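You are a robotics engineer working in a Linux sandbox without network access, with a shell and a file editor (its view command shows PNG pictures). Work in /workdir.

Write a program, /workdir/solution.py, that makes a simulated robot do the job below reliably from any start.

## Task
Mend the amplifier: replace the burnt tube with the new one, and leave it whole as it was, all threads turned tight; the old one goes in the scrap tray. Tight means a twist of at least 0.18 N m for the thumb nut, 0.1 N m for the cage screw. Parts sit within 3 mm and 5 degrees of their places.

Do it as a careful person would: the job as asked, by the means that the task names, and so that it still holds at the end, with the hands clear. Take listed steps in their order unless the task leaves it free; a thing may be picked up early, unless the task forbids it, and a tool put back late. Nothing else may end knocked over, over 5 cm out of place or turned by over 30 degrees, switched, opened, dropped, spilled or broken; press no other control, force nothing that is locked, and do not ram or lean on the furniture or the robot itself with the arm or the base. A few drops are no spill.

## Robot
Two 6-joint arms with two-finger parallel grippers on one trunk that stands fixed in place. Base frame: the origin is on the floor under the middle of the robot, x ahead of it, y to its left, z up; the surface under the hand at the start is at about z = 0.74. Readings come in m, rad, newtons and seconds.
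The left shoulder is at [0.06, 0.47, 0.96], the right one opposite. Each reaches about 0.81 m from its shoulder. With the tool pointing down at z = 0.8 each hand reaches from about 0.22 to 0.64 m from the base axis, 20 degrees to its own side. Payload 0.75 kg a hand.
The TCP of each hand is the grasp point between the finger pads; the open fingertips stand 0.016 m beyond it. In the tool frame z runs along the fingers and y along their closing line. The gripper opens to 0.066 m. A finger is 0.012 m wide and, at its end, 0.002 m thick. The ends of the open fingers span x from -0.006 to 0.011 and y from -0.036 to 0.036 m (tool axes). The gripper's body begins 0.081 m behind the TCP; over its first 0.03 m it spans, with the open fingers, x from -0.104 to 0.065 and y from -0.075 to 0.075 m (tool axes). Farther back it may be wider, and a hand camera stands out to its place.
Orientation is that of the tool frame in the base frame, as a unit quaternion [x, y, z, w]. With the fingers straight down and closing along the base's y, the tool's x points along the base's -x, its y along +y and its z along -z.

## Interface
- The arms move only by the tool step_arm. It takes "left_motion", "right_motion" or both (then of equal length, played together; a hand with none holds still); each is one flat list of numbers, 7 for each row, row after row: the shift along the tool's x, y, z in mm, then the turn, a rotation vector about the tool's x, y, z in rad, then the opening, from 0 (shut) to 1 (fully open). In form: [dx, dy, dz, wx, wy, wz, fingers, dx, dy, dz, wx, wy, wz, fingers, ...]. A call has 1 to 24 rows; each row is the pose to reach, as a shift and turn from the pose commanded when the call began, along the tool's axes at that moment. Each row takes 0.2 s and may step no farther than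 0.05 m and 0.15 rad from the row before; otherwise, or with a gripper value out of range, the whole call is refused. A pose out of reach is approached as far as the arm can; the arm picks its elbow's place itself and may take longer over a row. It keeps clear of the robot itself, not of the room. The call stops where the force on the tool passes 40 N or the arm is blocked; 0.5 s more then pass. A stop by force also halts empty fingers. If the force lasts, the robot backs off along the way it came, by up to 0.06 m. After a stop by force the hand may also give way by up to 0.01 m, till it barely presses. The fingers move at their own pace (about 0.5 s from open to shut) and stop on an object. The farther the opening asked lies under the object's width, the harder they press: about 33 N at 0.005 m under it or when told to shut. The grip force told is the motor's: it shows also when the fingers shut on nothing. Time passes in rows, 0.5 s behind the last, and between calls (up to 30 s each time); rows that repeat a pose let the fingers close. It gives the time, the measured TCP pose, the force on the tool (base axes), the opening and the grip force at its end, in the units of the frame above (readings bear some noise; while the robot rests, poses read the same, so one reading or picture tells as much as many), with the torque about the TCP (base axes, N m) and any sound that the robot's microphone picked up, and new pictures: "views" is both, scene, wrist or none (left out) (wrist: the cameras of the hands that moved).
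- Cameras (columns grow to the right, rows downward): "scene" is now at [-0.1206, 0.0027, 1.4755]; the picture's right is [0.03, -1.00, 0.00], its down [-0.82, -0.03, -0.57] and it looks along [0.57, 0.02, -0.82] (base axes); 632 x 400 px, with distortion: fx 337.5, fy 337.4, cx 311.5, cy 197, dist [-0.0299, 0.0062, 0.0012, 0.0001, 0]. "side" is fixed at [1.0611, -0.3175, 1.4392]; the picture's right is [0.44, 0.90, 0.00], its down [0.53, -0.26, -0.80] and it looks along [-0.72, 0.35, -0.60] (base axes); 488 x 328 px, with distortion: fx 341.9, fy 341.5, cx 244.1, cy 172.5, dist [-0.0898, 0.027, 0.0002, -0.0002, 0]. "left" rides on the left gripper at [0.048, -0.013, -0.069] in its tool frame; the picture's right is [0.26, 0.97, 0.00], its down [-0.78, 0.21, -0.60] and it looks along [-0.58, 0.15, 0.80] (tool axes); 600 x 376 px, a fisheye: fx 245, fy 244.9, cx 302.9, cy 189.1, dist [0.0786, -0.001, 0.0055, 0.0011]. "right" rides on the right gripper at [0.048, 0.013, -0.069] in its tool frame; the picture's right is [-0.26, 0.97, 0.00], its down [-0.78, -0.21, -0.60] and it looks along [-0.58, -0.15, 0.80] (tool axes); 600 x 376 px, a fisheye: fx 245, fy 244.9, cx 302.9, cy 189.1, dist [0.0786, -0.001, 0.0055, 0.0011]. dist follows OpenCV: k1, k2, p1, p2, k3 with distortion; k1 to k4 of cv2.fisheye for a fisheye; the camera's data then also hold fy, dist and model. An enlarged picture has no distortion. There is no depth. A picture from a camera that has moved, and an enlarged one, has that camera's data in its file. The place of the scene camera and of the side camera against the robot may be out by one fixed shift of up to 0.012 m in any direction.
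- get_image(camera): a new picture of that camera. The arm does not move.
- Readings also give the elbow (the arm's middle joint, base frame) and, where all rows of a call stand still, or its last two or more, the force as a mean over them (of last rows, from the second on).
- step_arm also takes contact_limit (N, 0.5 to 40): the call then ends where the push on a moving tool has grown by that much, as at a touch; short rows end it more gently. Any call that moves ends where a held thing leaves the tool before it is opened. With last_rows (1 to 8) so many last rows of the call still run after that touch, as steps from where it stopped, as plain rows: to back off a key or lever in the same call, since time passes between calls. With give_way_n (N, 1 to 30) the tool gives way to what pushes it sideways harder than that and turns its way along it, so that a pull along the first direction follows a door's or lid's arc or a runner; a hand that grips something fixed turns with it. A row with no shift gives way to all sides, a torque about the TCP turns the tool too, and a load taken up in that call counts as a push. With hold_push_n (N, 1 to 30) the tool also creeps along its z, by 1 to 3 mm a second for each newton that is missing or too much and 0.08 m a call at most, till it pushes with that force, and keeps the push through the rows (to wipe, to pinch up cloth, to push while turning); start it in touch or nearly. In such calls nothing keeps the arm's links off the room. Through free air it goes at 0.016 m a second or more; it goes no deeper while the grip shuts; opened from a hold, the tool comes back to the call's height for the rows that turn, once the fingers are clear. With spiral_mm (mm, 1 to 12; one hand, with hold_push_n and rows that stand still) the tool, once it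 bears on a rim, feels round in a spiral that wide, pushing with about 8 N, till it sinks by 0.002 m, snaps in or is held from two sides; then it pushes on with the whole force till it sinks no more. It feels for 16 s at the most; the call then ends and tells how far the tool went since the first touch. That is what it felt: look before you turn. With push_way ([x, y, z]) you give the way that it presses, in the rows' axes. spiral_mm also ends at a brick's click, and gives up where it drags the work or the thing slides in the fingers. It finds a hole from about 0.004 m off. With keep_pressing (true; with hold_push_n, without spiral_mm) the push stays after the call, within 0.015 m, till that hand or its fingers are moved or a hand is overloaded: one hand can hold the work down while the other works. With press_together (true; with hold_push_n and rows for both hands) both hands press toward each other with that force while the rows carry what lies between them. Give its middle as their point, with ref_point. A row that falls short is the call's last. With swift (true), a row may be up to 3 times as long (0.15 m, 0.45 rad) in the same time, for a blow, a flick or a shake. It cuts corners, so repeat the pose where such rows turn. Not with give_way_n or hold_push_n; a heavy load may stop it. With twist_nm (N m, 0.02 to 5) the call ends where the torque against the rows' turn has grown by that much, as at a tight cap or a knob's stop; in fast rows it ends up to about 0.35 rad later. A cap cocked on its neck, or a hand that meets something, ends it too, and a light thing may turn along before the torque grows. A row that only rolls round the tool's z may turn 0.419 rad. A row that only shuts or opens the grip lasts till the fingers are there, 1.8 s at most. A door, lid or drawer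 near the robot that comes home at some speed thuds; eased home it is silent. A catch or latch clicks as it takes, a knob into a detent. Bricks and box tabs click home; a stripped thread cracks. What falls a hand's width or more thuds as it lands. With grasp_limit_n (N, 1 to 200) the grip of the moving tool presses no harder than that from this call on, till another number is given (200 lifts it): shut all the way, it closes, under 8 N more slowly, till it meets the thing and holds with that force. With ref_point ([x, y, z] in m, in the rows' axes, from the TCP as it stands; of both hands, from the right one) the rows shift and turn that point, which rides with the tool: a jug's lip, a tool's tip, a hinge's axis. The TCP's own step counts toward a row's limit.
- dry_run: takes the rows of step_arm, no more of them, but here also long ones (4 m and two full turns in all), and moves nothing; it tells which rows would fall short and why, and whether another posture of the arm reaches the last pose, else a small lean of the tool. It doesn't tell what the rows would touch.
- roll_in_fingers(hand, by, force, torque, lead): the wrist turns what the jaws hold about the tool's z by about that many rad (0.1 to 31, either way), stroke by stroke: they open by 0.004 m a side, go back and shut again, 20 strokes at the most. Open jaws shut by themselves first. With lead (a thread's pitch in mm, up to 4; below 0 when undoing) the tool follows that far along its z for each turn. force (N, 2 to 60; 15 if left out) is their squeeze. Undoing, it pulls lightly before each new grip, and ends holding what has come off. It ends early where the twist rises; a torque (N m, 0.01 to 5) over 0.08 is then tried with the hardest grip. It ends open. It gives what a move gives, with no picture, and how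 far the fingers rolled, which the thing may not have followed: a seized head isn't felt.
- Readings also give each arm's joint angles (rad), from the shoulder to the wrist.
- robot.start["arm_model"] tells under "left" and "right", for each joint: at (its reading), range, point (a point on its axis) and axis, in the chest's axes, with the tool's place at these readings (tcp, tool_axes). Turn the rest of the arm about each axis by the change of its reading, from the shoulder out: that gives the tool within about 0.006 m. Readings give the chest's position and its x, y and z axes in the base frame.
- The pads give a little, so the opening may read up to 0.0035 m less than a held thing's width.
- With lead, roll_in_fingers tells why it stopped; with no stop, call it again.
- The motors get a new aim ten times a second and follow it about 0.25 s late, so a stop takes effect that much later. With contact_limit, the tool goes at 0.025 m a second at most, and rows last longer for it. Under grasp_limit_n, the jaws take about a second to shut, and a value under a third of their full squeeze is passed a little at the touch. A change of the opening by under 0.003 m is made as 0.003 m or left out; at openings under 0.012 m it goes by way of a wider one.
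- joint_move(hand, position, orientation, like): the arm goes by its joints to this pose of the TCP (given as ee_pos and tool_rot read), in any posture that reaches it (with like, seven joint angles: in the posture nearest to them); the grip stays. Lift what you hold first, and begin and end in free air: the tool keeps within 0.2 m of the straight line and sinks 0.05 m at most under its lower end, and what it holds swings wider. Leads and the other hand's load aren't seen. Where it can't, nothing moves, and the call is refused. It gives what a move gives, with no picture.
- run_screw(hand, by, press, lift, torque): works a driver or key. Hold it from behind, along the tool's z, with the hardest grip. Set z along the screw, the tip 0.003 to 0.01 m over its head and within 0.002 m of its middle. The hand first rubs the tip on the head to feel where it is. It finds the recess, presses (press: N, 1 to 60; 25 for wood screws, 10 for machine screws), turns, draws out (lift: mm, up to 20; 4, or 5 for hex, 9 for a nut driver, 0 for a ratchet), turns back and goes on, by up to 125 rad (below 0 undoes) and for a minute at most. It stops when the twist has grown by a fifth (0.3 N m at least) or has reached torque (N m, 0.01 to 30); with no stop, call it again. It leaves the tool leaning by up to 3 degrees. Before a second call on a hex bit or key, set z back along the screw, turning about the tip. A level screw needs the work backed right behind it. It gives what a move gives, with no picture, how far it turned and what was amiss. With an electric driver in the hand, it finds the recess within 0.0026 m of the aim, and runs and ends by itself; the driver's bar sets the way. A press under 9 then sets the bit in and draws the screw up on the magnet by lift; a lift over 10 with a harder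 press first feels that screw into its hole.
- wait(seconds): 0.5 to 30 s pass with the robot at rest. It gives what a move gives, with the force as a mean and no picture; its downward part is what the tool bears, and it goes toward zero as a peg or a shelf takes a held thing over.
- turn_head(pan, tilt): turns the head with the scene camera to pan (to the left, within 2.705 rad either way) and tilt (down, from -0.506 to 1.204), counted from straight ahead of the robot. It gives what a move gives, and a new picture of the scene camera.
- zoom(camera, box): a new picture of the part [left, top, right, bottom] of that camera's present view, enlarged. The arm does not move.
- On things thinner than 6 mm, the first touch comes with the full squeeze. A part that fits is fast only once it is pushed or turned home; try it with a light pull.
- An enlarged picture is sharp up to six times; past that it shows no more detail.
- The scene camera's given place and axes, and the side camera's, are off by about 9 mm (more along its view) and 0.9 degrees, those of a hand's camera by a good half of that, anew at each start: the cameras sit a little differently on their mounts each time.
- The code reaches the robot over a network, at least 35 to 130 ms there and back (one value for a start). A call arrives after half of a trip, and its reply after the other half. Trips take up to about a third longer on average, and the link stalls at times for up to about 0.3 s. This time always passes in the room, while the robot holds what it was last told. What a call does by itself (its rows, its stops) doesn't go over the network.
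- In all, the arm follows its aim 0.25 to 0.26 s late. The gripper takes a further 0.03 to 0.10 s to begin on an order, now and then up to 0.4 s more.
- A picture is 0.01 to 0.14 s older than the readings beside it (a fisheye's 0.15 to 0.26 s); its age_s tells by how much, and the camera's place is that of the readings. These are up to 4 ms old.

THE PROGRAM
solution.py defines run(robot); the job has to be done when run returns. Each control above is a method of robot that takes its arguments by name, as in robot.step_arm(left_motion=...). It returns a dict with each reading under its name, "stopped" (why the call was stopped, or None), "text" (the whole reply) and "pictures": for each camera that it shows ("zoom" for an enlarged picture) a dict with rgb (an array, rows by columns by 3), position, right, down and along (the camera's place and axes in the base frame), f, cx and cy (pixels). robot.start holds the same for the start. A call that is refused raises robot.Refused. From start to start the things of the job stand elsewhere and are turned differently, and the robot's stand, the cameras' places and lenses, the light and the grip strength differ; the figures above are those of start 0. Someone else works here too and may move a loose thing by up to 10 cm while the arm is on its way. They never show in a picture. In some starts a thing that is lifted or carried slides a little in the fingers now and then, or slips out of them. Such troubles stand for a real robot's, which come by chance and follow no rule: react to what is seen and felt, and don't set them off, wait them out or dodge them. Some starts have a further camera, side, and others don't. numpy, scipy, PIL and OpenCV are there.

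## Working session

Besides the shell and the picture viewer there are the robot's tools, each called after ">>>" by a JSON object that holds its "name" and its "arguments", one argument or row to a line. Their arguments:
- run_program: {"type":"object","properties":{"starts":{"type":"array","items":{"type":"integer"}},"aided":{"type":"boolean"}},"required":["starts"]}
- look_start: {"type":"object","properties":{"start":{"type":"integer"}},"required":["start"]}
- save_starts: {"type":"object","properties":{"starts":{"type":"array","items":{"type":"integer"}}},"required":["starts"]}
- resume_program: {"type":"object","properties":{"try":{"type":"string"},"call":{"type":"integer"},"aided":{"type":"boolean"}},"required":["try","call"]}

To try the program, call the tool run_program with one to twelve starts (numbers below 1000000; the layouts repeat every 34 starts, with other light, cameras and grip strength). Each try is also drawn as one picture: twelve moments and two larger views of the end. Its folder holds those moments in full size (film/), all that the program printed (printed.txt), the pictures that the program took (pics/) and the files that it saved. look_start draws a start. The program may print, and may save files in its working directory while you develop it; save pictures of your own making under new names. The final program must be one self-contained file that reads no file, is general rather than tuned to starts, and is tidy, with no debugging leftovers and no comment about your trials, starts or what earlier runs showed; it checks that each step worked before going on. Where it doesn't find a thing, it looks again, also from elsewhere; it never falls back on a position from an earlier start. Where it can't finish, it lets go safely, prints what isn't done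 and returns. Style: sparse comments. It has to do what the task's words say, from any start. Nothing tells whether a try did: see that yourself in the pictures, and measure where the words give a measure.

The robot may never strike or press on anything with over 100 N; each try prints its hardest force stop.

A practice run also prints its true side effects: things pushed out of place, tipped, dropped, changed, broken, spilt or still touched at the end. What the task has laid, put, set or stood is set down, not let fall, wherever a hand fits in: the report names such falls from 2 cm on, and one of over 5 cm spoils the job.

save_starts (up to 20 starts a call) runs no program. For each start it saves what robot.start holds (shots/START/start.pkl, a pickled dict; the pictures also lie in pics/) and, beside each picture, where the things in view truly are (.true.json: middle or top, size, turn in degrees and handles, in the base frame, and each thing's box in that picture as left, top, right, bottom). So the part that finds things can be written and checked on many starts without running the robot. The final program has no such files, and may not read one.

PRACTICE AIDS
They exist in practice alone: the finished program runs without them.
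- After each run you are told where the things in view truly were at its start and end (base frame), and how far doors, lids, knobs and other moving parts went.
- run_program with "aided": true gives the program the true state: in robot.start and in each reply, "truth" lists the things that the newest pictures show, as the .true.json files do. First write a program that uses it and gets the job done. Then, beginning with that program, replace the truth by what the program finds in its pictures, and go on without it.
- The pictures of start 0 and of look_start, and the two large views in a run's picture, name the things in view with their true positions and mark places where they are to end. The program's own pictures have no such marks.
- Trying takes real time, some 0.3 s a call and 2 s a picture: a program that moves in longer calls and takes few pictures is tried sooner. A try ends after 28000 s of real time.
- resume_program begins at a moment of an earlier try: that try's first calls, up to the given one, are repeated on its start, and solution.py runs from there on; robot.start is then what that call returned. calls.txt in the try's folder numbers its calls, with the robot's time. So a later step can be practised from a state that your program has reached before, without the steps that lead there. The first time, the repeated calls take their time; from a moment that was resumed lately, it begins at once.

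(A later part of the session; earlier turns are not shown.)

```bash
cd /workdir; cat src/c_calib.py src/d_fit.py; cat dev/drv.py dev/env.py dev/lg.sh; cat solution.py
```

```text
# ---------------------------------------------------------------- self-calibration

# Left-hand poses (x, y, z, yaw, lean about x, lean about y); the right hand mirrors them.
CALIBRATION_POSES = [
    (0.43, 0.17, 1.07, 0.7, -0.3, 0.3), (0.27, 0.37, 1.09, 0.5, -0.7, -0.3), (0.45, 0.22, 1.10, 0.4, -0.6, 0.4),
    (0.27, 0.19, 1.06, -0.2, 0.2, -0.4), (0.34, 0.30, 1.06, -0.5, 0.0, 0.0), (0.23, 0.19, 1.09, -0.7, 0.2, -0.6),
    (0.43, 0.17, 1.07, -1.3, -0.4, 0.4), (0.47, 0.42, 1.07, -1.5, -0.5, -0.1), (0.46, 0.21, 1.16, -1.6, 0.3, -0.6),
    (0.46, 0.22, 1.07, -1.8, -0.6, 0.4), (0.22, 0.26, 1.10, -2.0, -0.6, -0.6), (0.25, 0.19, 1.12, -2.3, 0.2, -0.6),
    (0.23, 0.40, 1.08, -2.4, 0.1, -0.6), (0.46, 0.33, 1.07, -2.6, -0.4, 0.4)]
ERROR_SPREAD = np.array([0.05] * 6 + [0.006] * 3 + [0.008] * 3)


def own_parts(views):
    """Mask of what stays put in a hand camera: the fingers and the dark rim."""
    stack = np.stack([v.grey / v.grey.mean() for v in views])
    still = (np.percentile(stack, 80, axis=0) < 0.85).astype(np.uint8)
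    return cv2.dilate(cv2.morphologyEx(still, cv2.MORPH_OPEN, np.ones((3, 3))), np.ones((9, 9)))


def features(view, mask):
    big = cv2.resize(view.grey, None, fx=2, fy=2, interpolation=cv2.INTER_CUBIC)
    big = np.clip(big * 200 / np.percentile(big, 97), 0, 255).astype(np.uint8)
    sift = cv2.SIFT_create(1500, contrastThreshold=0.015, enable_precise_upscale=True)
    spots, marks = sift.detectAndCompute(big, 255 * (1 - cv2.resize(mask, None, fx=2, fy=2)))
    if marks is None:
        return np.zeros((0, 3)), np.zeros((0, 128), np.float32)
    uv = (np.array([s.pt for s in spots]) - 0.5) / 2
    return view.bearings(uv), np.sqrt(marks / marks.sum(1, keepdims=True))


def pair_up(views, found):
    """Bearings of the same spots in pairs of views."""
    pairs = []
    for i, (rays_a, marks_a) in enumerate(found):
        for j, (rays_b, marks_b) in enumerate(found[:i]):
            if min(len(rays_a), len(rays_b)) < 20 or norm(views[i].eye - views[j].eye) < 0.04:
                continue
            likeness = marks_a @ marks_b.T
            best = likeness.argmax(1)
            top = np.partition(likeness, -2, axis=1)
            keep = (1 - top[:, -1] < 0.6 * (1 - top[:, -2])) & (likeness.argmax(0)[best] == np.arange(len(best)))
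            a, b = rays_a[keep], rays_b[best[keep]]
            pairs += [np.c_[np.full(len(a), i), np.full(len(a), j), a, b]]
    pairs = np.concatenate(pairs)
    return pairs[:, 0].astype(int), pairs[:, 1].astype(int), pairs[:, 2:5], pairs[:, 5:]


def fit_errors(arms, views, pairs):
    """Set the joint and camera-mount errors that make matched rays meet; tells how many do."""
    i, j, a, b = pairs

    def misses(errors):
        for arm, e in zip(arms, errors.reshape(2, 12)):
            arm.errors = e.copy()
        poses = np.array([v.owner.camera_pose(v) for v in views])
        da = np.einsum('nij,nj->ni', poses[i, :3, :3], a)
        db = np.einsum('nij,nj->ni', poses[j, :3, :3], b)
        base = unit(poses[j, :3, 3] - poses[i, :3, 3])
        na, nb = np.cross(base, da), np.cross(base, db)
        parallax = ((da - db) * base).sum(1)
        return (na * db).sum(1) / np.sqrt((na * na).sum(1) + (nb * nb).sum(1) + 1e-4), parallax

    errors, prior = np.zeros(24), np.tile(ERROR_SPREAD, 2) ** -2.0
    for scale in np.r_[np.geomspace(0.06, 0.002, 16), [0.002] * 4]:
        J = np.stack([misses(errors + 1e-5 * e)[0] for e in np.eye(24)], 1)
        miss, parallax = misses(errors)
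        J = (J - miss[:, None]) / 1e-5
        weight = (parallax > -2 * scale) / (1 + (miss / scale) ** 2) ** 2 / scale ** 2 / 20
        H = J.T @ (J * weight[:, None]) + np.diag(prior)
        errors -= np.linalg.solve(H, J.T @ (weight * miss) + prior * errors)
    good = np.abs(misses(errors)[0]) < 0.003
    for view in views:
        view.update()
    return good.sum()


# ---------------------------------------------------------------- fitting outlines to pictures

# Colour of the inner side of an edge against its outer side; ANY takes every edge.
ANY, LIGHT, DARK = np.zeros(3), np.ones(3) / 3, -np.ones(3) / 3
RED, YELLOW = np.array([1.0, -0.7, -0.3]), np.array([0.3, 0.7, -1.0])


def marks(points, along, outward, tone):
    """Rows of point (given in mm), direction, outward side and tone."""
    return np.hstack(np.broadcast_arrays(np.asarray(points) * MM, along, outward, tone))


def ring(radius, z, tone=ANY, centre=(0, 0), facing=None, count=36):
    """A circle about z; with facing, only the half toward that direction."""
    angles = np.arange(count) * 2 * np.pi / count
    out = np.c_[np.cos(angles), np.sin(angles), np.zeros(count)]
    if facing is not None:
        out = out[out @ unit(facing * [1, 1, 0]) > 0.15]
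    return marks(out * radius + [*centre, z], np.cross(Z, out), out, tone)


def edge(a, b, outward=Z, tone=ANY, count=10):
    return marks(np.linspace(a, b, count), unit(np.subtract(b, a)), outward, tone)


def oblong(length, width, z, tone=ANY, centre=(0, 0), count=14):
    corner = lambda i, j: np.array([centre[0] + i * length / 2, centre[1] + j * width / 2, z])
    short = max(3, int(count * width / length))
    return np.vstack([edge(corner(-0.94, s), corner(0.94, s), s * Y, tone, count) for s in (1, -1)]
                     + [edge(corner(s, -0.85), corner(s, 0.85), s * X, tone, short) for s in (1, -1)])


def walls(radius, low, high, eye, tone=ANY, count=8):
    """The two outlines of a cylinder about z."""
    half = np.arccos(min(0.99, radius * MM / norm(eye[:2])))
    sides = [level(heading(eye) + s * half) for s in (1, -1)]
    return np.vstack([edge(out * radius + Z * low, out * radius + Z * high, out, tone, count) for out in sides])


def dome(radius, z, eye, tone=ANY, count=28):
    """The outline of the upper half of a ball."""
    sight = eye / MM - Z * z
    near = radius / norm(sight)
    rim = ring(1 / MM, 0, count=count)[:, :3] @ rot(swing(Z, sight)).T
    out = rim * np.sqrt(1 - near ** 2) + unit(sight) * near
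    return marks(out * radius + Z * z, np.cross(unit(sight), rim), rim, tone)[out[:, 2] > -0.05]


def slopes(view, blur):
    """Steps of log colour along columns and rows."""
    blur = 2 ** (np.round(2 * np.log2(max(blur, 1.0))) / 2)
    if blur not in view.cache:
        shrink = max(1, int(blur / 2))
        image = np.log(view.rgb.astype(np.float32) + 14)
        height, width = np.array(image.shape[:2]) // shrink
        image = cv2.resize(image[:height * shrink, :width * shrink], (width, height), interpolation=cv2.INTER_AREA)
        image = cv2.GaussianBlur(image, None, blur / shrink) * np.float32(2.5 * blur / shrink / 8)
        view.cache = {blur: (shrink, cv2.Sobel(image, -1, 1, 0), cv2.Sobel(image, -1, 0, 1))}
    return view.cache[blur]


def profiles(shape, pose, view, blur, offsets):
    """Edge strength across each mark of a shape, and how far a twist of the pose moves the mark."""
    eye = apply(inv(pose), view.eye)
    rows = shape(eye)
    points, tone = rows[:, :3], rows[:, 9:]
    see = lambda p: view.project(apply(pose, p))
    uv = see(points)
    along = unit(see(points + 1e-5 * rows[:, 3:6]) - uv)
    across = along[:, ::-1] * [1, -1]
    across *= np.where(((see(points + 1e-5 * rows[:, 6:9]) - uv) * across).sum(1) < 0, -1, 1)[:, None]
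    scale = view.focal[0] / norm(points - eye)
    J = np.stack([((see(points + 1e-5 * e) - uv) * across).sum(1) for e in np.eye(3)], 1) / 1e-5 / scale[:, None]
    J = np.c_[J, np.cross(points, J)]
    spots = uv[:, None] + across[:, None] * (scale[:, None] * offsets)[..., None]
    shrink, *images = slopes(view, blur * np.median(scale))
    gx, gy = (view.sample(image, (spots + 0.5) / shrink - 0.5) for image in images)
    normal, skew = (gx * d[:, :1, None] + gy * d[:, 1:, None] for d in (-across, along))
    toned = np.einsum('nkc,nc->nk', normal, tone) - np.abs(np.einsum('nkc,nc->nk', skew, tone))
    strength = np.where(tone.any(1)[:, None], toned, (norm(normal) - norm(skew)) / 1.7).clip(0)
    shown = view.inside(uv) & ~view.hides(apply(pose, points))
    return (strength / (strength + 0.12) * view.inside(spots))[shown], J[shown]


def fit(shape, pose, views, shifts, turns=(0, 0, 0), grain=0.2):
    """The pose near a guess at which a shape lies on the pictures' edges, and how well it does (0 to 1).

    The search goes as far as shifts (mm) and turns (degrees) along the shape's own axes.
    """
    limits = np.r_[np.multiply(shifts, MM), np.radians(turns)]
    size = norm(shape(apply(inv(pose), views[0].eye))[:, :3]).max()
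    levers = np.array([1, 1, 1, size, size, size])
    random, total, spread = np.random.default_rng(0), np.zeros(6), limits.copy()
    blur = max((spread * levers).max() / 10, grain * MM)
    for last in range(20):
        step = blur / 2
        count = int(min(norm(spread * levers) / step, 40)) + 2
        found = [profiles(shape, pose, v, blur, np.arange(-count, count + 1) * step) for v in views]
        strength, J = (np.concatenate(part) for part in zip(*found))
        if len(J) < 12:
            return pose, 0.0
        table, base = strength.ravel().astype(np.float32), np.arange(len(J)) * (2 * count + 1)

        def merit(twists):
            at = np.clip(twists @ J.T / step + count, 0, 2 * count - 1e-3).astype(np.float32)
            index = at.astype(int)
            part = at - index
            return (table[base + index] * (1 - part) + table[base + index + 1] * part).mean(1)

        twists = np.vstack([np.zeros(6), random.uniform(-1, 1, (250 * np.count_nonzero(limits), 6)) * spread])
        for noise in (0.3, 0.2, 0.12, 0.07, 0.04, 0.02):
            cost = 0.015 * (((total + twists) / (limits + 1e-12)) ** 2).sum(1) - merit(twists)
            best = twists[np.argsort(cost)[:20]]
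            twists = np.vstack([best, np.repeat(best, 15, 0) + noise * spread * random.normal(size=(300, 6))])
        pose, total = pose @ frame(rot(best[0, 3:]), best[0, :3]), total + best[0]
        if blur <= grain * MM and last:
            return pose, float(merit(best[:1])[0])
        spread = np.minimum(limits, 4 * blur / levers)
        blur = max(blur / 2, grain * MM)
# development driver: logs, overlays, checkpoints
exec(open('/workdir/dev/env.py').read())
import traceback, inspect, io
class Bot:
    def __init__(s,robot): s.robot=robot; s.start=robot.start; s.Refused=robot.Refused; s.n=0; s.clock=robot.start['clock']; s.last=robot.start; s.job=None; s.truth={}
    def __getattr__(s,name):
        def f(**kw):
            r=getattr(s.robot,name)(**kw); s.n+=1; s.clock=r.get('clock',s.clock); s.last=r
            for t in r.get('truth') or []: s.truth.setdefault(t['name'],[]); s.truth[t['name']]=[x for x in s.truth[t['name']] if x[0]==s.n]+[(s.n,t)]
            who=[f.function for f in inspect.stack(0)[2:8] if '/src/' in f.filename and f.function not in ('play','drive','call')][:3]
            if name=='step_arm':
                for a in s.job.cell.arms:
                    if a.side+'_motion' in kw:
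                        a.read(r); LOG.write(f"{s.n} {s.clock:.1f} {a.side[0]} {'<'.join(who)} n={len(kw[a.side+'_motion'])//7} tip={(apply(a.pose,TIPS)*1000).round(1)} tilt={np.degrees(a.pose[:2,2]).round(1)} q6={a.q[5]:.3f} bend={a.q[2]-a.chain.straight:.2f} w={a.width*1000:.1f} sq={a.squeeze:.0f} F={a.force} {extra(r)}\n")
            else: LOG.write(f"{s.n} {s.clock:.1f} {name} {'<'.join(who)} {extra(r)[:200] if name not in ('zoom','get_image') else ''}\n")
            LOG.flush()
            return r
        return f
def note(*a):
    LOG.write('# '+' '.join(str(x) for x in a)+'\n')
_fit=sol.fit; FITS=[]
def fit_logged(shape,pose,views,shifts,turns=(0,0,0),grain=0.2,**k):
    M,q=_fit(shape,pose,views,shifts,turns,grain,**k); g=gap(pose,M); name=getattr(shape,'__name__','shape'); i=len(FITS)
    note(f'fit{i} {name} v={len(views)} at {(M[:3,3]*1000).round(1)} moved {(g[:3]*1000).round(1)} {np.degrees(g[3:]).round(1)} merit {q:.2f}')
    for j,v in enumerate(views[:3]):
        try: cv2.imwrite(f'f/{i:03d}_{j}.jpg',draw(v,shape,M,300,label=f'{i} {name[:-6]} {q:.2f}'))
        except Exception as e: note('draw',e)
    for v in views:
        if not hasattr(v,'vid'): v.vid=len(SHOTS); keep(v.vid,v)
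    FITS.append(dict(name=name,guess=pose,pose=M,merit=q,views=[v.vid for v in views],shifts=shifts,turns=turns,grain=grain))
    return M,q
_place=sol.Arm.place
def place_logged(self,*a,**k):
    m=_place(self,*a,**k); LOG.write(f'#   miss {(m*1000).round(1)} bias {(self.bias*1000).round(1)}\n'); return m
sol.Arm.place=place_logged
sol.fit=fit_logged; sol.note=note
def save(job,bot,name):
    class P(pickle.Pickler):
        def persistent_id(s,o): return 'bot' if o is bot else ('part:'+o.name if isinstance(o,sol.Part) else None)
    for vs in job.views.values():
        for v in vs: v.cache={}
    with open(f'ck_{bot.clock:.1f}_{name}.pkl','wb') as f: P(f).dump(job)
class OldPart: pass
def restore(bot):
    n=start_no(); fs=[f for f in sorted(_g.glob(f'/workdir/runs/*_start{n}/ck_*.pkl')) if abs(float(os.path.basename(f).split('_')[1])-bot.clock)<1.2]
    class U(pickle.Unpickler):
        def persistent_load(s,i): return bot if i=='bot' else next(p for p in vars(sol).values() if isinstance(p,sol.Part) and p.name==i[5:])
        def find_class(s,m,n): return OldPart if n=='Part' else super().find_class(m,n)
    job=U(open(fs[-1],'rb')).load(); print('restored',fs[-1])
    for vs in job.views.values():
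        for v in vs: v.__dict__.pop('vid',None)
    parts={p.name:p for p in vars(sol).values() if isinstance(p,sol.Part)}
    job.parked={parts[p.name]:M for p,M in job.parked.items()}
    job.grips={parts[p.name]:M for p,M in getattr(job,'grips',{}).items()}
    job.homes={parts[p.name]:M for p,M in getattr(job,'homes',{}).items()}
    if not hasattr(job,'tables'): job.tables={a:sol.Table(job.views[a],job.amp[a]) for a in job.cell.arms}
    if not hasattr(job.cell,'head'): job.cell.head=View(pickle.load(open(f'/workdir/shots/{n}/start.pkl','rb'))['pictures']['scene'])
    job.cell.__dict__.setdefault('snapped',False)
    for a in job.cell.arms:
        if not hasattr(a,'held'): a.held=None
        if not hasattr(a,'bias'): a.bias=np.zeros(3); a.lead=np.zeros(6)
    return job
def stages(robot,names,after=None):
    global LOG,BOT
    LOG=open('log.txt','w'); os.makedirs('f',exist_ok=True); bot=BOT=Bot(robot); t0=time.time()
    job=bot.job=restore(bot) if bot.clock>0 else sol.Job(bot)
    try:
        for name in names:
            label=name if isinstance(name,str) else name.__name__
            note('=====',label); getattr(job,name)() if isinstance(name,str) else name(job)
            job.cell.call('wait',seconds=0.5); save(job,bot,label); print(f'{label} ok t={bot.clock:.0f} n={bot.n} real={time.time()-t0:.0f}')
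    except Exception as e:
        tb=traceback.extract_tb(e.__traceback__); print('FAILED',repr(e),f't={bot.clock:.0f} n={bot.n}',[f'{f.name}:{f.lineno}' for f in tb[1:]])
    finally:
        pickle.dump(SHOTS,open('shots.pkl','wb')); pickle.dump(FITS,open('fits.pkl','wb'))
def snap(job,tag,point=None,radius=0.16,names=()):
    """scene-camera picture (enlarged round a point) and the truth of named things"""
    cell=job.cell; os.makedirs('s',exist_ok=True)
    if not hasattr(job,'scene'): job.scene=View(pickle.load(open(f'/workdir/shots/{start_no()%34}/start.pkl','rb'))['pictures']['scene'])
    lens=job.scene; uv=lens.project(np.array(point)+radius*np.vstack([lens.pose[:3,:2].T*[[1],[0.7]],-lens.pose[:3,:2].T*[[1],[0.7]]]))
    r=cell.call('zoom',camera='scene',box=[int(v) for v in (*uv.min(0).clip(0),*np.minimum(uv.max(0),lens.size))]); cv2.imwrite(f's/{tag}.jpg',(255*(r['pictures']['zoom']['rgb'][...,::-1]/255.)**0.7).astype(np.uint8))
    note('snap',tag,[(t['name'],t['centre'],t['yaw'],t['tilt']) for t in r.get('truth') or [] if t['name'] in names])
def hand(job,arm,tag,names=()):
    os.makedirs('s',exist_ok=True); r=job.cell.call('get_image',camera=arm.side); v=View(r['pictures'][arm.side],arm); keep(tag,v)
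    cv2.imwrite(f's/{tag}.jpg',(255*(v.rgb[...,::-1]/255.)**0.7).astype(np.uint8))
    note('hand',tag,[(t['name'],t['centre'],t['yaw'],t['tilt']) for t in r.get('truth') or [] if t['name'] in names]); return v
import glob as _g, pickle, sys, time, os
import types
sol=types.ModuleType('sol'); sys.modules['sol']=sol
for _f in sorted(_g.glob('/workdir/src/[a-y]_*.py')): exec(compile(open(_f).read(),_f,'exec'),sol.__dict__)
globals().update({k:v for k,v in sol.__dict__.items() if not k.startswith('__')})
np.set_printoptions(precision=4,suppress=True,linewidth=170)
class Rec:
    def __init__(s,robot):
        s.robot=robot; s.log=[('start',{},robot.start)]; s.Refused=robot.Refused; s.start=robot.start
    def __getattr__(s,name):
        def f(**kw):
            r=getattr(s.robot,name)(**kw); s.log.append((name,kw,r)); return r
        return f
    def save(s,fn='log.pkl'): pickle.dump(s.log,open(fn,'wb'))
def rundir(n): return _g.glob(f'/workdir/runs/{n:03d}_*')[0]
def load(n,name='log.pkl'): return pickle.load(open(rundir(n)+'/'+name,'rb'))
def truth(start):
    import json; out={}
    for f in _g.glob(f'/workdir/shots/{start%34}/pics/*.true.json'):
        for t in json.load(open(f))['things']:
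            n=t['name']
            if n=='tube' and t['tilt']>10: n='new tube'
            out[n]=t
    return out
def start_no(): return int(os.getcwd().split('start')[-1].split('_')[0])
SHOTS={}
def keep(name,v):
    SHOTS[name]=dict(rgb=v.rgb,focal=v.focal,centre=v.centre,model=v.model,dist=v.dist,pose=v.pose.copy(),tool=v.owner.pose if hasattr(v.owner,'pose') else None); 
    os.makedirs('s',exist_ok=True); cv2.imwrite(f's/{name}.png',v.rgb[...,::-1]); return v
def shot(d):
    p=dict(rgb=d['rgb'],f=d['focal'][0],fy=d['focal'][1],cx=d['centre'][0],cy=d['centre'][1],model=d['model'],dist=d['dist'],right=d['pose'][:3,0],down=d['pose'][:3,1],along=d['pose'][:3,2],position=d['pose'][:3,3])
    v=View(p); v.tool=d['tool']; return v
def shots(n): return {k:shot(d) for k,d in load(n,'shots.pkl').items()}
def quick(robot,n=None,anchor=True):
    n=start_no() if n is None else n
    rb=Rec(robot); now=robot.start; resumed=now['clock']>0
    if resumed: rb.start=pickle.load(open(f'/workdir/shots/{n}/start.pkl','rb'))
    cell=Cell(rb); cell.reply=now
    for a,e in zip(cell.arms,pickle.load(open(f'/workdir/dev/cal/{n}.pkl','rb'))): a.errors=e; a.read(now); a.grip=min(1,a.width/OPEN) if a.squeeze<3 else 0
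    for a in cell.arms:
        a.aim=a.q+a.sag(a.q)
        if anchor: cell.anchor(a,a.aim)
    return rb,cell
def roll(arm,q6,step=0.4,**o):
    a=arm.aim.copy(); n=int(np.ceil(abs(q6-a[5])/step)); path=[np.r_[a[:5],t] for t in np.linspace(a[5],q6,max(n,1)+1)[1:]]
    return arm.cell.play({arm:path},**o)
def done(rb): rb.save(); pickle.dump(SHOTS,open('shots.pkl','wb'))
def aim_at(arm,point,eye_dir,dist,roll=0):
    """tool pose with the camera looking at point from direction eye_dir, gripper body as high as possible"""
    z=-unit(eye_dir); best=None
    for a in np.arange(0,6.28,0.1):
        x=unit(np.cross(z,Z+1e-3*X)); x=rot(z*a)@x; C=frame(np.c_[x,np.cross(z,x),z],np.array(point)-z*dist); M=C@inv(arm.mount); m=arm.chain.margin(arm.joints_for(M))
        if m>0.05 and (best is None or M[2,3]>best[0]): best=(M[2,3],M)
    return best[1]
def ortho(v,M,xr,yr,px=600,grid=None,gamma=0.7,label=''):
    """view on the xy-plane of frame M; ranges in mm; x to the right, y down"""
    s=px/max(xr[1]-xr[0],yr[1]-yr[0]); xs=xr[0]+np.arange(int((xr[1]-xr[0])*s))/s; ys=yr[0]+np.arange(int((yr[1]-yr[0])*s))/s
    P=np.stack([*np.meshgrid(xs,ys),np.zeros((len(ys),len(xs)))],-1)*MM
    uv=v.project(apply(M,P)).astype(np.float32); im=cv2.remap(v.rgb[...,::-1].copy(),uv,None,cv2.INTER_CUBIC); im=(255*(im/255.)**gamma).astype(np.uint8)
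    if grid:
        o=im.copy()
        for x in np.arange(np.ceil(xr[0]/grid)*grid,xr[1],grid): i=int(round((x-xr[0])*s)); cv2.line(o,(i,0),(i,9999),(0,255,0),1); cv2.putText(im,f'{x:g}',(i+2,10),0,0.35,(0,255,255),1); cv2.putText(o,f'{x:g}',(i+2,10),0,0.35,(0,255,255),1)
        for y in np.arange(np.ceil(yr[0]/grid)*grid,yr[1],grid): i=int(round((y-yr[0])*s)); cv2.line(o,(0,i),(9999,i),(0,255,0),1); cv2.putText(im,f'{y:g}',(2,i-2),0,0.35,(0,255,255),1); cv2.putText(o,f'{y:g}',(2,i-2),0,0.35,(0,255,255),1)
        im=cv2.addWeighted(im,0.72,o,0.28,0)
    cv2.putText(im,label,(30,im.shape[0]-8),0,0.5,(255,255,0),1)
    return im
sys.path.insert(0,'/workdir')
from mont import mont
def plane(p,x,y): return frame(np.c_[x,y,np.cross(x,y)],p)
def crop(v,c,r=40,px=480,gamma=0.6):
    im=v.rgb[...,::-1] if hasattr(v,'rgb') else v; s=px/(2*r)
    xs=c[0]-r+np.arange(px)/s; ys=c[1]-r+np.arange(px)/s
    o=cv2.remap(im.copy(),np.stack(np.meshgrid(xs,ys),-1).astype(np.float32),None,cv2.INTER_CUBIC); o=(255*(o/255.)**gamma).astype(np.uint8); g=10 if r<=60 else 50
    for x in np.arange(np.ceil(xs[0]/g)*g,xs[-1],g):
        i=int(round((x-xs[0])*s)); cv2.putText(o,f'{x:g}',(i+1,10),0,0.35,(0,255,255),1)
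        for y in np.arange(np.ceil(ys[0]/g)*g,ys[-1],g):
            j=int(round((y-ys[0])*s)); cv2.circle(o,(i,j),1,(0,255,0),-1); cv2.putText(o,f'{y:g}',(0,j-1),0,0.35,(0,255,255),1)
    return o
def scene_zoom(cell,point,radius,name,cam='scene'):
    lens=View(cell.robot.start['pictures'][cam]); uv=lens.project(np.array(point)+radius*np.vstack([lens.pose[:3,:2].T,-lens.pose[:3,:2].T]))
    r=cell.call('zoom',camera=cam,box=[int(v) for v in (*uv.min(0),*uv.max(0))]); return keep(name,View(r['pictures']['zoom']))
def extra(r):
    return ' | '.join(l for l in r['text'].split('\n') if not l.startswith(('clock','left_','right_','chest','head','left joints','right joints')))
def st(a,tag='',r=None):
    print(f'{tag:10s} t={a.cell.reply["clock"]:.0f} tip',(apply(a.pose,[0,0,0.0162])*1000).round(1),'tilt',np.degrees(a.pose[:2,2]).round(1),f'q6={a.q[5]:.2f} w={a.width*1000:.1f} sq={a.squeeze}',a.force,a.moment,(r['stopped'] or '') if r else '',extra(r) if r else '')
def tr(r,name): return [(t['centre'],t['yaw'],t['tilt']) for t in r.get('truth',[]) if t['name']==name]
def pack(v):
    return dict(rgb=v.rgb,focal=v.focal,centre=v.centre,model=v.model,dist=v.dist,pose=v.pose.copy(),tool=v.tool,opening=getattr(v,'opening',0.066),side=getattr(v.owner,'side',None))
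def shot(d):
    p=dict(rgb=d['rgb'],f=d['focal'][0],fy=d['focal'][1],cx=d['centre'][0],cy=d['centre'][1],model=d['model'],dist=d['dist'],right=d['pose'][:3,0],down=d['pose'][:3,1],along=d['pose'][:3,2],position=d['pose'][:3,3])
    v=View(p); v.tool=d['tool']; v.opening=d.get('opening',0.066); v.side=d.get('side'); return v
def keep(name,v):
    SHOTS[name]=pack(v); return v
def runs(n): return sorted(_g.glob(f'/workdir/runs/{n:03d}_*'),key=lambda d:int(d.split('start')[-1]))
def shots_in(d): return {k:shot(x) for k,x in pickle.load(open(d+'/shots.pkl','rb')).items()}
def draw(v,shape,pose,px=400,margin=1.5,gamma=0.7,label='',old=None):
    P=apply(pose,shape(apply(inv(pose),v.eye))[:,:3]); uv=v.project(P); hid=v.hides(P)
    c=(uv.min(0)+uv.max(0))/2; r=max((uv.max(0)-uv.min(0)).max()/2*margin,12); s=px/(2*r)
    xs=c[0]-r+np.arange(px)/s; ys=c[1]-r+np.arange(px)/s
    o=cv2.remap(v.rgb[...,::-1].copy(),np.stack(np.meshgrid(xs,ys),-1).astype(np.float32),None,cv2.INTER_CUBIC); o=(255*(o/255.)**gamma).astype(np.uint8)
    for q,h in zip((uv-c+r)*s,hid): cv2.circle(o,(int(q[0]*16),int(q[1]*16)),18,(255,0,255) if h else (0,255,0),-1,cv2.LINE_AA,4)
    cv2.putText(o,label,(3,13),0,0.45,(0,255,255),1); return o
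#!/bin/bash
# lg.sh run from to : compact log
awk -v a=$2 -v b=$3 '/^[0-9]/{n=$1} n>=a && n<=b' runs/$1/log.txt | sed -E 's/ sq=[0-9]+//; s/ +/ /g; s/\[ /[/g; s/ \]/]/g; s/<[a-z_]+<[a-z_]+ / /; s/ bend=[0-9.]+//; s/tip=//; s/tilt=//; s/^([0-9]+) [0-9.]+ /\1 /' | awk '/^# miss/{printf " %s", substr($0,3); next}{printf "\n%s", substr($0,1,170)}'; echo
exec(open('/workdir/dev/drv.py').read())
def plug(job):
    assert job.plug_tube()
def nut(job):
    job.nut_on(); snap(job,'nut',job.deck[:3,3]-Z*0.04,0.07,('thumb nut','tube retainer bar'))
def cage(job):
    job.cage_on(); snap(job,'cage',job.deck[:3,3]-Z*0.04,0.16,('tube cage','cage screw'))
def s0(job): job.do_screw(0); snap(job,'s0',job.deck[:3,3]-Z*0.04,0.16,('tube cage','cage screw'))
def s1(job): job.do_screw(1); job.rest(job.right); job.rest(job.left); snap(job,'s1',job.deck[:3,3]-Z*0.04,0.16,('tube cage','cage screw'))
def run(robot): stages(robot,[plug,'bar_on',nut,cage,s0,s1])
```

```bash
cd /workdir; sed -n 305,390p src/g_job.py
```

```text
        self.park(CAGE)

    def cage_on(self):
        arm, amp = self.left, self.amp[self.left]
        self.fetch(CAGE)
        arm.load = Z * 3.0
        goal = lambda up, front=0.0: moved(amp @ inv(arm.held), Z * up - front * amp[:3, 1])
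        top = goal(0.145, 0.005)
        arm.go(arm.raised(arm.pose, (top - arm.pose)[2, 3]), step=0.02)
        arm.go(arm.raised(moved(top, (arm.pose - top)[:3, 3] * [0.4, 0.4, 0]), 0), top, step=0.02, hold=2)
        self.see_cage()
        arm.bias = np.zeros(3)
        arm.go(goal(0.145, 0.005), goal(0.035, 0.004), step=0.012, hold=2)
        self.see_cage()
        for _ in range(4):
            arm.hover(goal(0.018), point=arm.held[:3, 3], within=0.9 * MM, upright=0.25)
            self.see_cage()
            ends = [(x, y, z) for x in (-0.11, 0.11) for y, z in ((0, 0), (0, -0.06))]
            if norm((apply(arm.pose @ arm.held, ends) - apply(amp, ends))[:, :2]).max() < 1.2 * MM:
                break
        if arm.lower(goal(0), 0.004, arm.held[:3, 3]) > 0.003:
            raise Trouble('the cage does not go down on its pins')
        arm.let_go(CAGE.grip + 0.02)

    # ------------------------------------------------------------ the nut and the bar

    def nut_thread(self, rise):
        return Thread(self.left, (self.deck @ STUD)[:3, 3], NUT.grip, 0.016, rise)

    def nut_off(self):
        arm, amp = self.left, self.amp[self.left]
        arm.set_grip(0.045)
        nut = self.look_round(arm, nut_shape, amp @ STUD, 16, 0.016)
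        if nut is None:
            raise Trouble('the thumb nut is not in sight')
        self.deck = moved(amp, (nut - amp @ STUD)[:3, 3] * [1, 1, 0])
        thread = self.nut_thread(0.0)
        arm.set_grip(thread.opening)
        arm.hover(thread.pose(arm.q[5], 0.02), within=1.5 * MM)
        thread.undo(TURNS + 0.3)
        for _ in range(4):
            thread.take(0.0, 0.003)
            if self.pull_off_stud(NUT, flat_pose(*thread.seat + Z * thread.rise, heading(-arm.pose[:, 0]))):
                return self.park(NUT)
            thread.undo(1)
        raise Trouble('the thumb nut does not come off')

    def nut_on(self):
        self.put_over_stud(NUT, 0.008)
        thread = self.nut_thread(TURNS * PITCH)
        thread.do_up(0.2)
        self.left.let_go(thread.opening)

    def bar_off(self):
        arm, bar = self.left, self.deck @ STUD
        grips = [shift(0, 0, -0.010) @ frame(rot(-Y * lean) @ DOWN) @ shift(-2 * MM, 0, -TIP) for lean in np.arange(0, 0.6, 0.02)]
        grip = next((g for g in grips if arm.reaches(moved(bar @ g, Z * 0.045), 0.2)), grips[-1])
        self.grasp(arm, bar @ grip, bar, BAR.grip, 0.014, 0.012)
        if not self.pull_off_stud(BAR, bar):
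            raise Trouble('the retainer bar does not come off')
        self.park(BAR)

    def bar_on(self):
        self.put_over_stud(BAR, 0.017)
        self.left.let_go(BAR.grip + 0.012)

    # ------------------------------------------------------------ the tubes

    def find_burnt(self):
        """The burnt tube is the one whose mirror top has gone white."""
        views = self.look_about(self.left, (self.deck @ STUD)[:3, 3], 0.945)
        cap = np.vstack([ring(13 * np.sin(a), 61 + 13 * np.cos(a))[:, :3] for a in (0.2, 0.4, 0.6)])
        light = [np.median([view.sample(view.grey, view.project(apply(self.deck @ socket, cap))) for view in views]) for socket in SOCKETS]
        note('light', light)
        self.burnt = int(np.argmax(light))

    def seat_room(self, grip):
        """The room round the left hand at a pose on the socket's tube; none if it cannot get there."""
        socket = self.deck @ SOCKETS[self.burnt]
        others = amp_boxes(self.deck) + [box(self.deck @ SOCKETS[1 - self.burnt], (28, 28, 76), (0, 0, 38))]
        pose = socket @ grip
        return clearance(apply(pose, hand_points(GLASS + 0.012)), others) * all(self.left.reaches(moved(pose, Z * up), 0.15) for up in (0, 0.05))

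    def seat_grip(self):
        return max((frame(rot(Z * turn)) @ END_GRIP for turn in np.arange(0, 2 * np.pi, np.pi / 8)), key=self.seat_room)
```

```bash
cd /workdir; ls runs/053_start68; bash dev/lg.sh 053_start68 140 230 | cut -c1-190
```

```text
calls.txt
ck_1092.7_s0.pkl
ck_1260.6_s1.pkl
ck_717.6_plug.pkl
ck_760.0_bar_on.pkl
ck_905.1_nut.pkl
ck_950.9_cage.pkl
f
film
film.png
fits.pkl
log.txt
pics
printed.txt
s
shots.pkl
solution.py

140 r go n=1 [299. -379.4 1041.8] [-0.2 -0.] q6=-0.097 w=66.1 F=[-0.9 -0.1 6.] 
141 l set_grip n=1 [408.6 109.3 965.7] [1.3 -2.] q6=-0.762 w=39.9 F=[9. -10.6 -0.6] 
142 l go n=16 [407.8 218.5 951.] [0. 0.1] q6=-2.100 w=39.9 F=[0.7 -0.9 4.7] 
143 zoom zoom 
144 l roll n=7 [407.7 219.5 949.4] [-0.2 0.2] q6=-0.008 w=39.9 F=[-0.8 0.5 3.9] 
145 zoom zoom 
146 l roll n=7 [408.1 219.7 948.9] [-0.1 0.3] q6=2.098 w=39.9 F=[-1.2 1. 1.8] 
147 zoom zoom 
# fit22 screw_shape v=1 at [407.3 216.5 926.4] moved [-0.1 -1.7 0.] [0. 0. 0.] merit 0.56
# fit23 screw_shape v=1 at [408.6 218.2 926.4] moved [1.3 0. 0.] [0. 0. 0.] merit 0.49
# fit24 screw_shape v=1 at [406.3 218.4 926.4] moved [-1. 0.2 0.] [0. 0. 0.] merit 0.71
# fit25 screw_shape v=1 at [407.9 217.1 928.4] moved [0.5 -0.6 0.] [0. 0. 0.] merit 0.59
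# fit26 screw_shape v=1 at [407.6 218.5 928.4] moved [0.3 0.7 0.] [0. 0. 0.] merit 0.52
# fit27 screw_shape v=1 at [406.5 217.6 928.4] moved [-0.9 -0.1 0.] [0. 0. 0.] merit 0.73
148 l set_grip n=1 [407.9 219.8 948.6] [-0.2 0.3] q6=2.099 w=19.0 F=[3.2 -2.6 4.6] 
149 l place n=6 [406.7 219.6 937.] [0.5 -0.2] q6=2.096 w=19.0 F=[0.4 -0.5 5.7]  miss [0.7 -1.1 -0.4] bias [0.3 -0.7 -0.2]
150 l place n=7 [407.1 218.9 936.2] [0.1 -0.] q6=2.096 w=19.0 F=[0.8 -1.8 4.9]  miss [0.2 -0.4 0.4] bias [0.4 -0.8 -0.]
151 l lower n=8 [408.7 218.3 920.1] [0.2 0.] q6=2.098 w=19.4 F=[6.2 -3.6 19.] 
152 l place n=8 [407.2 218. 922.5] [-0.2 -0.2] q6=2.897 w=19.0 F=[0.3 -1.3 4.9]  miss [-0.4 0.3 0.6] bias [0.2 -0.7 0.2]
153 l set_grip n=1 [406.9 218.9 921.2] [-0.1 0.1] q6=2.898 w=9.5 F=[1.3 -1. 6.9] 
154 l roll n=15 [406.4 218.2 920.3] [-0.5 0.1] q6=-2.889 w=9.5 F=[-0.3 1.4 4.5] 
155 l set_grip n=1 [406.2 217.4 920.2] [-0.4 0.] q6=-2.894 w=19.4 F=[8. -7.4 5.] 
156 l place n=21 [407.4 217.4 923.8] [-0. -0.] q6=2.896 w=19.4 F=[0.6 -1.7 6.1]  miss [-0.7 0.9 -0.9] bias [-0.1 -0.3 -0.3]
157 l set_grip n=1 [407.7 217.7 923.4] [-0.1 -0.2] q6=2.896 w=9.5 F=[2.9 -4.2 8.3] 
158 l roll n=15 [407.8 217.7 922.5] [0. -0.1] q6=-2.885 w=9.5 F=[0.4 0.6 5.] 
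159 l set_grip n=1 [408.1 217.6 922.] [0.2 -0.2] q6=-2.893 w=19.8 F=[4.4 -3.1 -0.1] 
160 l place n=21 [405.8 217.3 921.8] [-0.1 0.] q6=2.899 w=19.8 F=[1.1 -0.6 5.4]  miss [1. 1. 0.8] bias [0.5 0.3 0.1]
161 l place n=7 [406.8 218.2 923.] [0.1 -0.1] q6=2.897 w=19.8 F=[0.7 -1. 6.5]  miss [-0.1 0.1 -0.4] bias [0.4 0.4 -0.1]
162 l set_grip n=1 [407.1 218.5 922.6] [0.1 -0.] q6=2.897 w=9.5 F=[-3. 3.2 3.8] 
163 l roll n=15 [406.8 218. 921.7] [-0.1 -0.2] q6=-2.890 w=9.5 F=[-7.5 5.2 1.2] 
164 l set_grip n=1 [407. 218. 921.2] [-0. -0.2] q6=-2.898 w=19.8 F=[5.2 -4.7 1.5] 
165 l place n=21 [407.3 219.4 920.7] [-0.1 -0.2] q6=2.892 w=19.8 F=[-2.1 0.7 3.4]  miss [-0.5 -1.1 1.6] bias [0.2 -0.3 1.1]
166 l set_grip n=1 [406.6 219.1 920.5] [-0.2 -0.2] q6=2.896 w=9.5 F=[-7.6 4.9 1.8] 
167 l roll n=15 [406.6 218.5 920.3] [-0.3 0.] q6=-2.887 w=9.5 F=[5.9 -5.8 9.4] 
168 l set_grip n=1 [406.7 218. 920.4] [-0.2 -0.1] q6=-2.890 w=19.4 F=[6. -5.5 4.7] 
169 l place n=21 [407.6 217.6 924.1] [-0.1 0.1] q6=2.895 w=19.4 F=[0.8 -1.7 6.]  miss [-0.8 0.7 -2.1] bias [-0.2 0. -0.8]
170 l place n=6 [406.5 219.3 921.6] [0.1 0.] q6=2.896 w=19.4 F=[0.3 -1.8 4.6]  miss [0.3 -1. 0.4] bias [-0.1 -0.5 -0.6]
171 l set_grip n=1 [406.3 219.3 921.2] [-0.1 -0.2] q6=2.897 w=9.5 F=[-0.9 -0.1 5.4] 
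172 l roll n=15 [406.1 218.3 920.3] [-0.2 -0.1] q6=-2.885 w=9.5 F=[6. -5.7 11.9] 
173 l set_grip n=1 [405.8 217.5 920.1] [-0.2 -0.3] q6=-2.894 w=19.4 F=[1.6 -2.3 2.3] 
174 l place n=21 [408.2 219.3 921.4] [-0.1 -0.] q6=2.893 w=19.8 F=[0.3 -1.2 5.4]  miss [-1.4 -1. 0.3] bias [-1.1 -1.1 -0.5]
175 l place n=7 [405.1 217. 920.7] [0.1 -0.1] q6=2.903 w=19.8 F=[0.9 -1.5 6.]  miss [1.7 1.3 1.1] bias [0.2 -0.3 0.1]
176 l place n=7 [407.8 218.4 920.6] [-0.2 0.2] q6=2.897 w=19.8 F=[-1.4 0.8 3.9]  miss [-1. -0.1 1.2] bias [-0.4 -0.3 0.8]
177 l place n=7 [406.2 218.2 922.7] [0.1 -0.1] q6=2.898 w=19.8 F=[-0.1 -1.2 5.5]  miss [0.6 0.1 -0.9] bias [-0.1 -0.3 0.3]
178 l set_grip n=1 [406.7 218.7 922.2] [0.1 -0.1] q6=2.898 w=9.1 F=[-3.7 2.7 3.5] 
179 l roll n=15 [406.6 218.2 921.5] [-0.1 -0.1] q6=-2.889 w=9.1 F=[1.8 -2. 8.] 
180 l set_grip n=1 [406.8 218. 921.1] [-0.1 -0.3] q6=-2.897 w=19.4 F=[5.3 -4.2 2.8] 
181 l place n=21 [406.5 218.4 922.] [-0.1 0.2] q6=2.899 w=19.4 F=[0.5 -2.3 6.1]  miss [0.3 -0.1 -0.5] bias [-0. -0.3 0.1]
182 l set_grip n=1 [406.9 218.7 921.8] [-0.2 -0.] q6=2.899 w=9.1 F=[0.2 -1.3 7.2] 
183 l roll n=15 [407.4 216.9 921.4] [0. -0.4] q6=-1.390 w=9.1 F=[-1.3 0.1 1.5] stopped in row 12 (left hand): the torque grew by the amount asked; the commanded pose is n
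184 l set_grip n=1 [407.8 216.5 921.4] [0.2 -0.5] q6=-1.380 w=19.0 F=[6.7 -4.4 3.2] 
185 l go n=1 [409.3 215.5 941.] [1.3 -1.2] q6=-1.375 w=19.0 F=[0.5 -1.5 -6.8] 
186 joint_move anchor 
187 l place n=6 [407.7 216.4 920.4] [-0. 0.] q6=-1.199 w=19.0 F=[0.7 -1.1 5.9]  miss [-0.5 0.5 -0.] bias [-0.2 -0.1 0.1]
188 l set_grip n=1 [407.5 216.3 920.1] [-0.1 0.] q6=-1.199 w=9.5 F=[3.4 -2.8 9.5] 
189 l roll n=6 [408.5 218. 920.2] [-0.1 -0.1] q6=-2.181 w=9.5 F=[0.9 0.6 8.3] 
190 l set_grip n=1 [408.9 217.3 920.1] [-0. -0.2] q6=-2.186 w=19.4 F=[4.8 -3.8 4.] 
191 l place n=9 [407.4 216.3 920.2] [0.1 -0.] q6=-1.198 w=19.4 F=[-0.4 -1.2 7.4]  miss [-0.2 0.6 0.2] bias [-0.3 0.1 0.1]
192 l set_grip n=1 [407.4 216.3 920.2] [-0. -0.1] q6=-1.199 w=9.5 F=[-0.1 -0.9 8.6] 
193 l roll n=8 [407.4 216.6 920.2] [-0.1 -0.2] q6=-1.254 w=9.5 F=[4. -2.6 2.9] stopped in row 3 (left hand): the torque grew by the amount asked; the commanded pose is no
194 l set_grip n=1 [407.8 216.4 920.2] [0.1 -0.2] q6=-1.252 w=19.8 F=[7.8 -6. 4.8] 
195 l go n=1 [409.5 215.4 939.8] [1.2 -0.9] q6=-1.243 w=19.4 F=[0.5 -0.1 -7.9] 
196 joint_move anchor 
197 l place n=6 [407.2 215.9 920.9] [-0. -0.1] q6=-1.200 w=19.4 F=[-1.7 0.2 3.8]  miss [-0. 1. -0.6] bias [-0.3 0.7 -0.1]
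198 l set_grip n=1 [407.2 216.2 920.3] [-0.1 -0.1] q6=-1.199 w=9.5 F=[-7.1 4.6 -0.1] 
199 l roll n=4 [407.8 217.7 920.2] [-0.2 -0.] q6=-1.882 w=9.5 F=[8.2 -5.9 11.8] 
200 l set_grip n=1 [408.4 216.5 920.4] [0.1 -0.4] q6=-1.885 w=19.4 F=[2.7 -2.6 1.2] 
201 l place n=8 [406.3 218.8 920.1] [-0.2 -0.2] q6=-1.206 w=19.4 F=[1.6 -1.6 7.1]  miss [0.9 -1.9 0.2] bias [0.2 -1. -0.]
202 l place n=7 [407.1 216.1 920.2] [-0. 0.] q6=-1.196 w=19.8 F=[-0.2 0.5 6.9]  miss [0. 0.8 0.1] bias [0.2 -0.6 0.]
203 l set_grip n=1 [407.4 216. 920.2] [-0. -0.2] q6=-1.200 w=9.5 F=[0.6 -1.8 9.3] 
204 l roll n=4 [407.8 217.7 920.3] [-0.2 -0.1] q6=-1.885 w=9.5 F=[-5. 3.7 5.2] 
205 l set_grip n=1 [408.2 217.2 920.4] [-0.1 -0.2] q6=-1.889 w=19.4 F=[5.6 -4.9 4.3] 
206 l place n=8 [407.7 216.5 920.1] [0.1 -0.1] q6=-1.199 w=19.4 F=[-5.2 2.6 3.1]  miss [-0.5 0.4 0.2] bias [-0. -0.5 0.1]
207 l set_grip n=1 [407.6 216.6 920.1] [0. -0.1] q6=-1.199 w=9.5 F=[-6.3 3.8 3.8] 
208 l roll n=4 [407. 217.2 920.1] [-0.2 -0.] q6=-1.884 w=9.5 F=[-7.7 4.2 3.7] 
209 l set_grip n=1 [407.6 216.4 920.2] [-0. -0.3] q6=-1.890 w=19.4 F=[4.1 -3. 2.7] 
210 l go n=3 [408.5 216.9 947.] [0.7 -0.7] q6=-1.893 w=19.4 F=[0.6 -1.4 -7.1] 
211 zoom 
# snap s0 [('tube cage', [0.409, 0.11, 0.873], -90.0, 0), ('cage screw', [0.409, 0.218, 0.916], 89.0, 0), ('cage screw', [0.409, 0.002, 0.922], 27.0, 0)]
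212 wait 
# ===== s1
213 r go n=1 [297.6 -380. 1041.4] [-0.1 0.1] q6=-0.100 w=66.1 F=[2.2 0.5 -7.5] 
214 l set_grip n=1 [409. 216.8 948.3] [0.8 -0.7] q6=-1.893 w=39.5 F=[4.7 -4.2 -4.6] 
215 l go n=15 [406.8 2.6 960.3] [4.2 -5.8] q6=-2.099 w=39.5 F=[7.9 -10.2 4.4] 
216 zoom zoom 
217 l roll n=7 [407.3 2.2 966.] [4.6 -6.2] q6=-0.003 w=39.5 F=[-14.6 21.5 -7.4] 
218 zoom zoom 
219 l roll n=7 [406.6 2.3 958.5] [4.2 -5.8] q6=2.100 w=39.5 F=[3.5 -4.1 0.2] 
220 zoom zoom 
# fit28 screw_shape v=1 at [407.4 0.9 926.4] moved [-0.8 -1.3 0.] [0. 0. 0.] merit 0.55
# fit29 screw_shape v=1 at [409.5 1.5 926.4] moved [1.3 -0.7 0.] [0. 0. 0.] merit 0.46
# fit30 screw_shape v=1 at [407. 2.5 926.4] moved [-1.1 0.3 0.] [0. 0. 0.] merit 0.74
# fit31 screw_shape v=1 at [408.1 1.4 928.8] moved [0.3 -0.4 0.] [0. 0. 0.] merit 0.57
# fit32 screw_shape v=1 at [408.3 2.6 928.8] moved [0.5 0.7 0.] [0. 0. 0.] merit 0.57
# fit33 screw_shape v=1 at [406.9 1.8 928.8] moved [-0.9 -0.1 0.] [0. 0. 0.] merit 0.74
221 l set_grip n=1 [406.2 3.1 958.6] [4. -5.6] q6=2.099 w=18.6 F=[-9.2 12.6 -7.] 
222 l place n=7 [407.1 2.4 939.4] [3.3 -4.3] q6=2.900 w=18.6 F=[1.5 -3.2 6.7]  miss [0.6 -0.2 -2.8] bias [0.3 -0.1 -2.5]
223 l place n=7 [407.5 2.8 932.6] [3. -3.9] q6=2.897 w=18.6 F=[-17. 23.4 -6.]  miss [0.2 -0.6 4.1] bias [0.4 -0.4 1.2]
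224 l place n=7 [408.5 1.5 937.4] [2.8 -4.] q6=2.900 w=18.6 F=[-16.8 21.6 -5.]  miss [-0.8 0.7 -0.7] bias [-0. -0. 0.8]
225 l place n=7 [406.2 2.6 937.1] [3. -3.9] q6=2.901 w=18.6 F=[-14.7 18.2 -3.8]  miss [1.5 -0.4 -0.4] bias [1.1 -0.2 0.7]
226 l place n=7 [408. 2.8 939.] [2.9 -3.8] q6=2.897 w=18.6 F=[-11.3 14.6 -0.8]  miss [-0.3 -0.6 -2.4] bias [1. -0.5 -1.5]
227 l place n=7 [408.3 2.3 937.9] [3. -4.1] q6=2.897 w=18.6 F=[1.1 -3.2 6.1]  miss [-0.6 -0.1 -1.3] bias [0.7 -0.5 -2.3]
228 l place n=7 [408.3 0.8 936.9] [3.1 -4.3] q6=2.899 w=18.6 F=[0.2 -0.6 4.1]  miss [-0.5 1.4 -0.3] bias [0.5 0.4 -2.4]
229 l lower n=9 [408.7 2.1 920.2] [2.5 -3.7] q6=2.897 w=18.6 F=[-15.1 20.8 0.4] 
230 l place n=7 [407.4 3.1 920.9] [2.5 -3.3] q6=2.898 w=18.6 F=[-9.3 12.7 -1.1]  miss [0.2 -0.7 2.] bias [0.6 0.1 -0.6]
```

```bash
cd /workdir; grep -h -o "stopped in row [0-9]* ([a-z ]*): .\{0,110\}" runs/*/log.txt | sed -E 's/row [0-9]+/row N/; s/[0-9]+\.?[0-9]*/#/g' | sort | uniq -c | sort -rn | head -20; grep -h -o "heard.\{0,80\}" runs/*/log.txt | sed -E 's/[0-9]+\.?[0-9]*/#/g' | sort | uniq -c | sort -rn | head; grep -l "left the tool" runs/*/*.txt | head; tail -5 runs/053_start68/calls.txt | cut -c1-200; cat runs/053_start68/printed.txt
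```

```text
     19 stopped in row N (left hand): the torque grew by the amount asked; the commanded pose is now the measured one
     12 stopped in row N (left hand): the held thing left the tool; the commanded pose is now the measured one
      7 stopped in row N (left hand): it sank and bears again, or is held from two sides; the commanded pose is now the measured one
      5 stopped in row N (left hand): the force on the tool passed its limit at # N (the readings are from after the stop); the commanded pose is n
      1 stopped in row N (right hand): the torque grew by the amount asked; the commanded pose is now the measured one
      2 heard: snap
      1 heard: pop
runs/013_start0/printed.txt
runs/015_start0/printed.txt
runs/016_start0/printed.txt
runs/017_start0/printed.txt
runs/025_start68/log.txt
runs/025_start69/log.txt
runs/028_start68/log.txt
runs/028_start72/log.txt
runs/028_start83/log.txt
692 1254.8 s step_arm
693 1255.6 s step_arm
694 1259.4 s step_arm
695 1259.5 s zoom
696 1260.6 s wait
restored /workdir/runs/052_start68/ck_688.9_hand_to_left.pkl
plug ok t=718 n=12 real=32
bar_on ok t=760 n=37 real=68
nut ok t=905 n=112 real=219
cage ok t=951 n=139 real=269
s0 ok t=1093 n=212 real=453
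s1 ok t=1261 n=295 real=642
```

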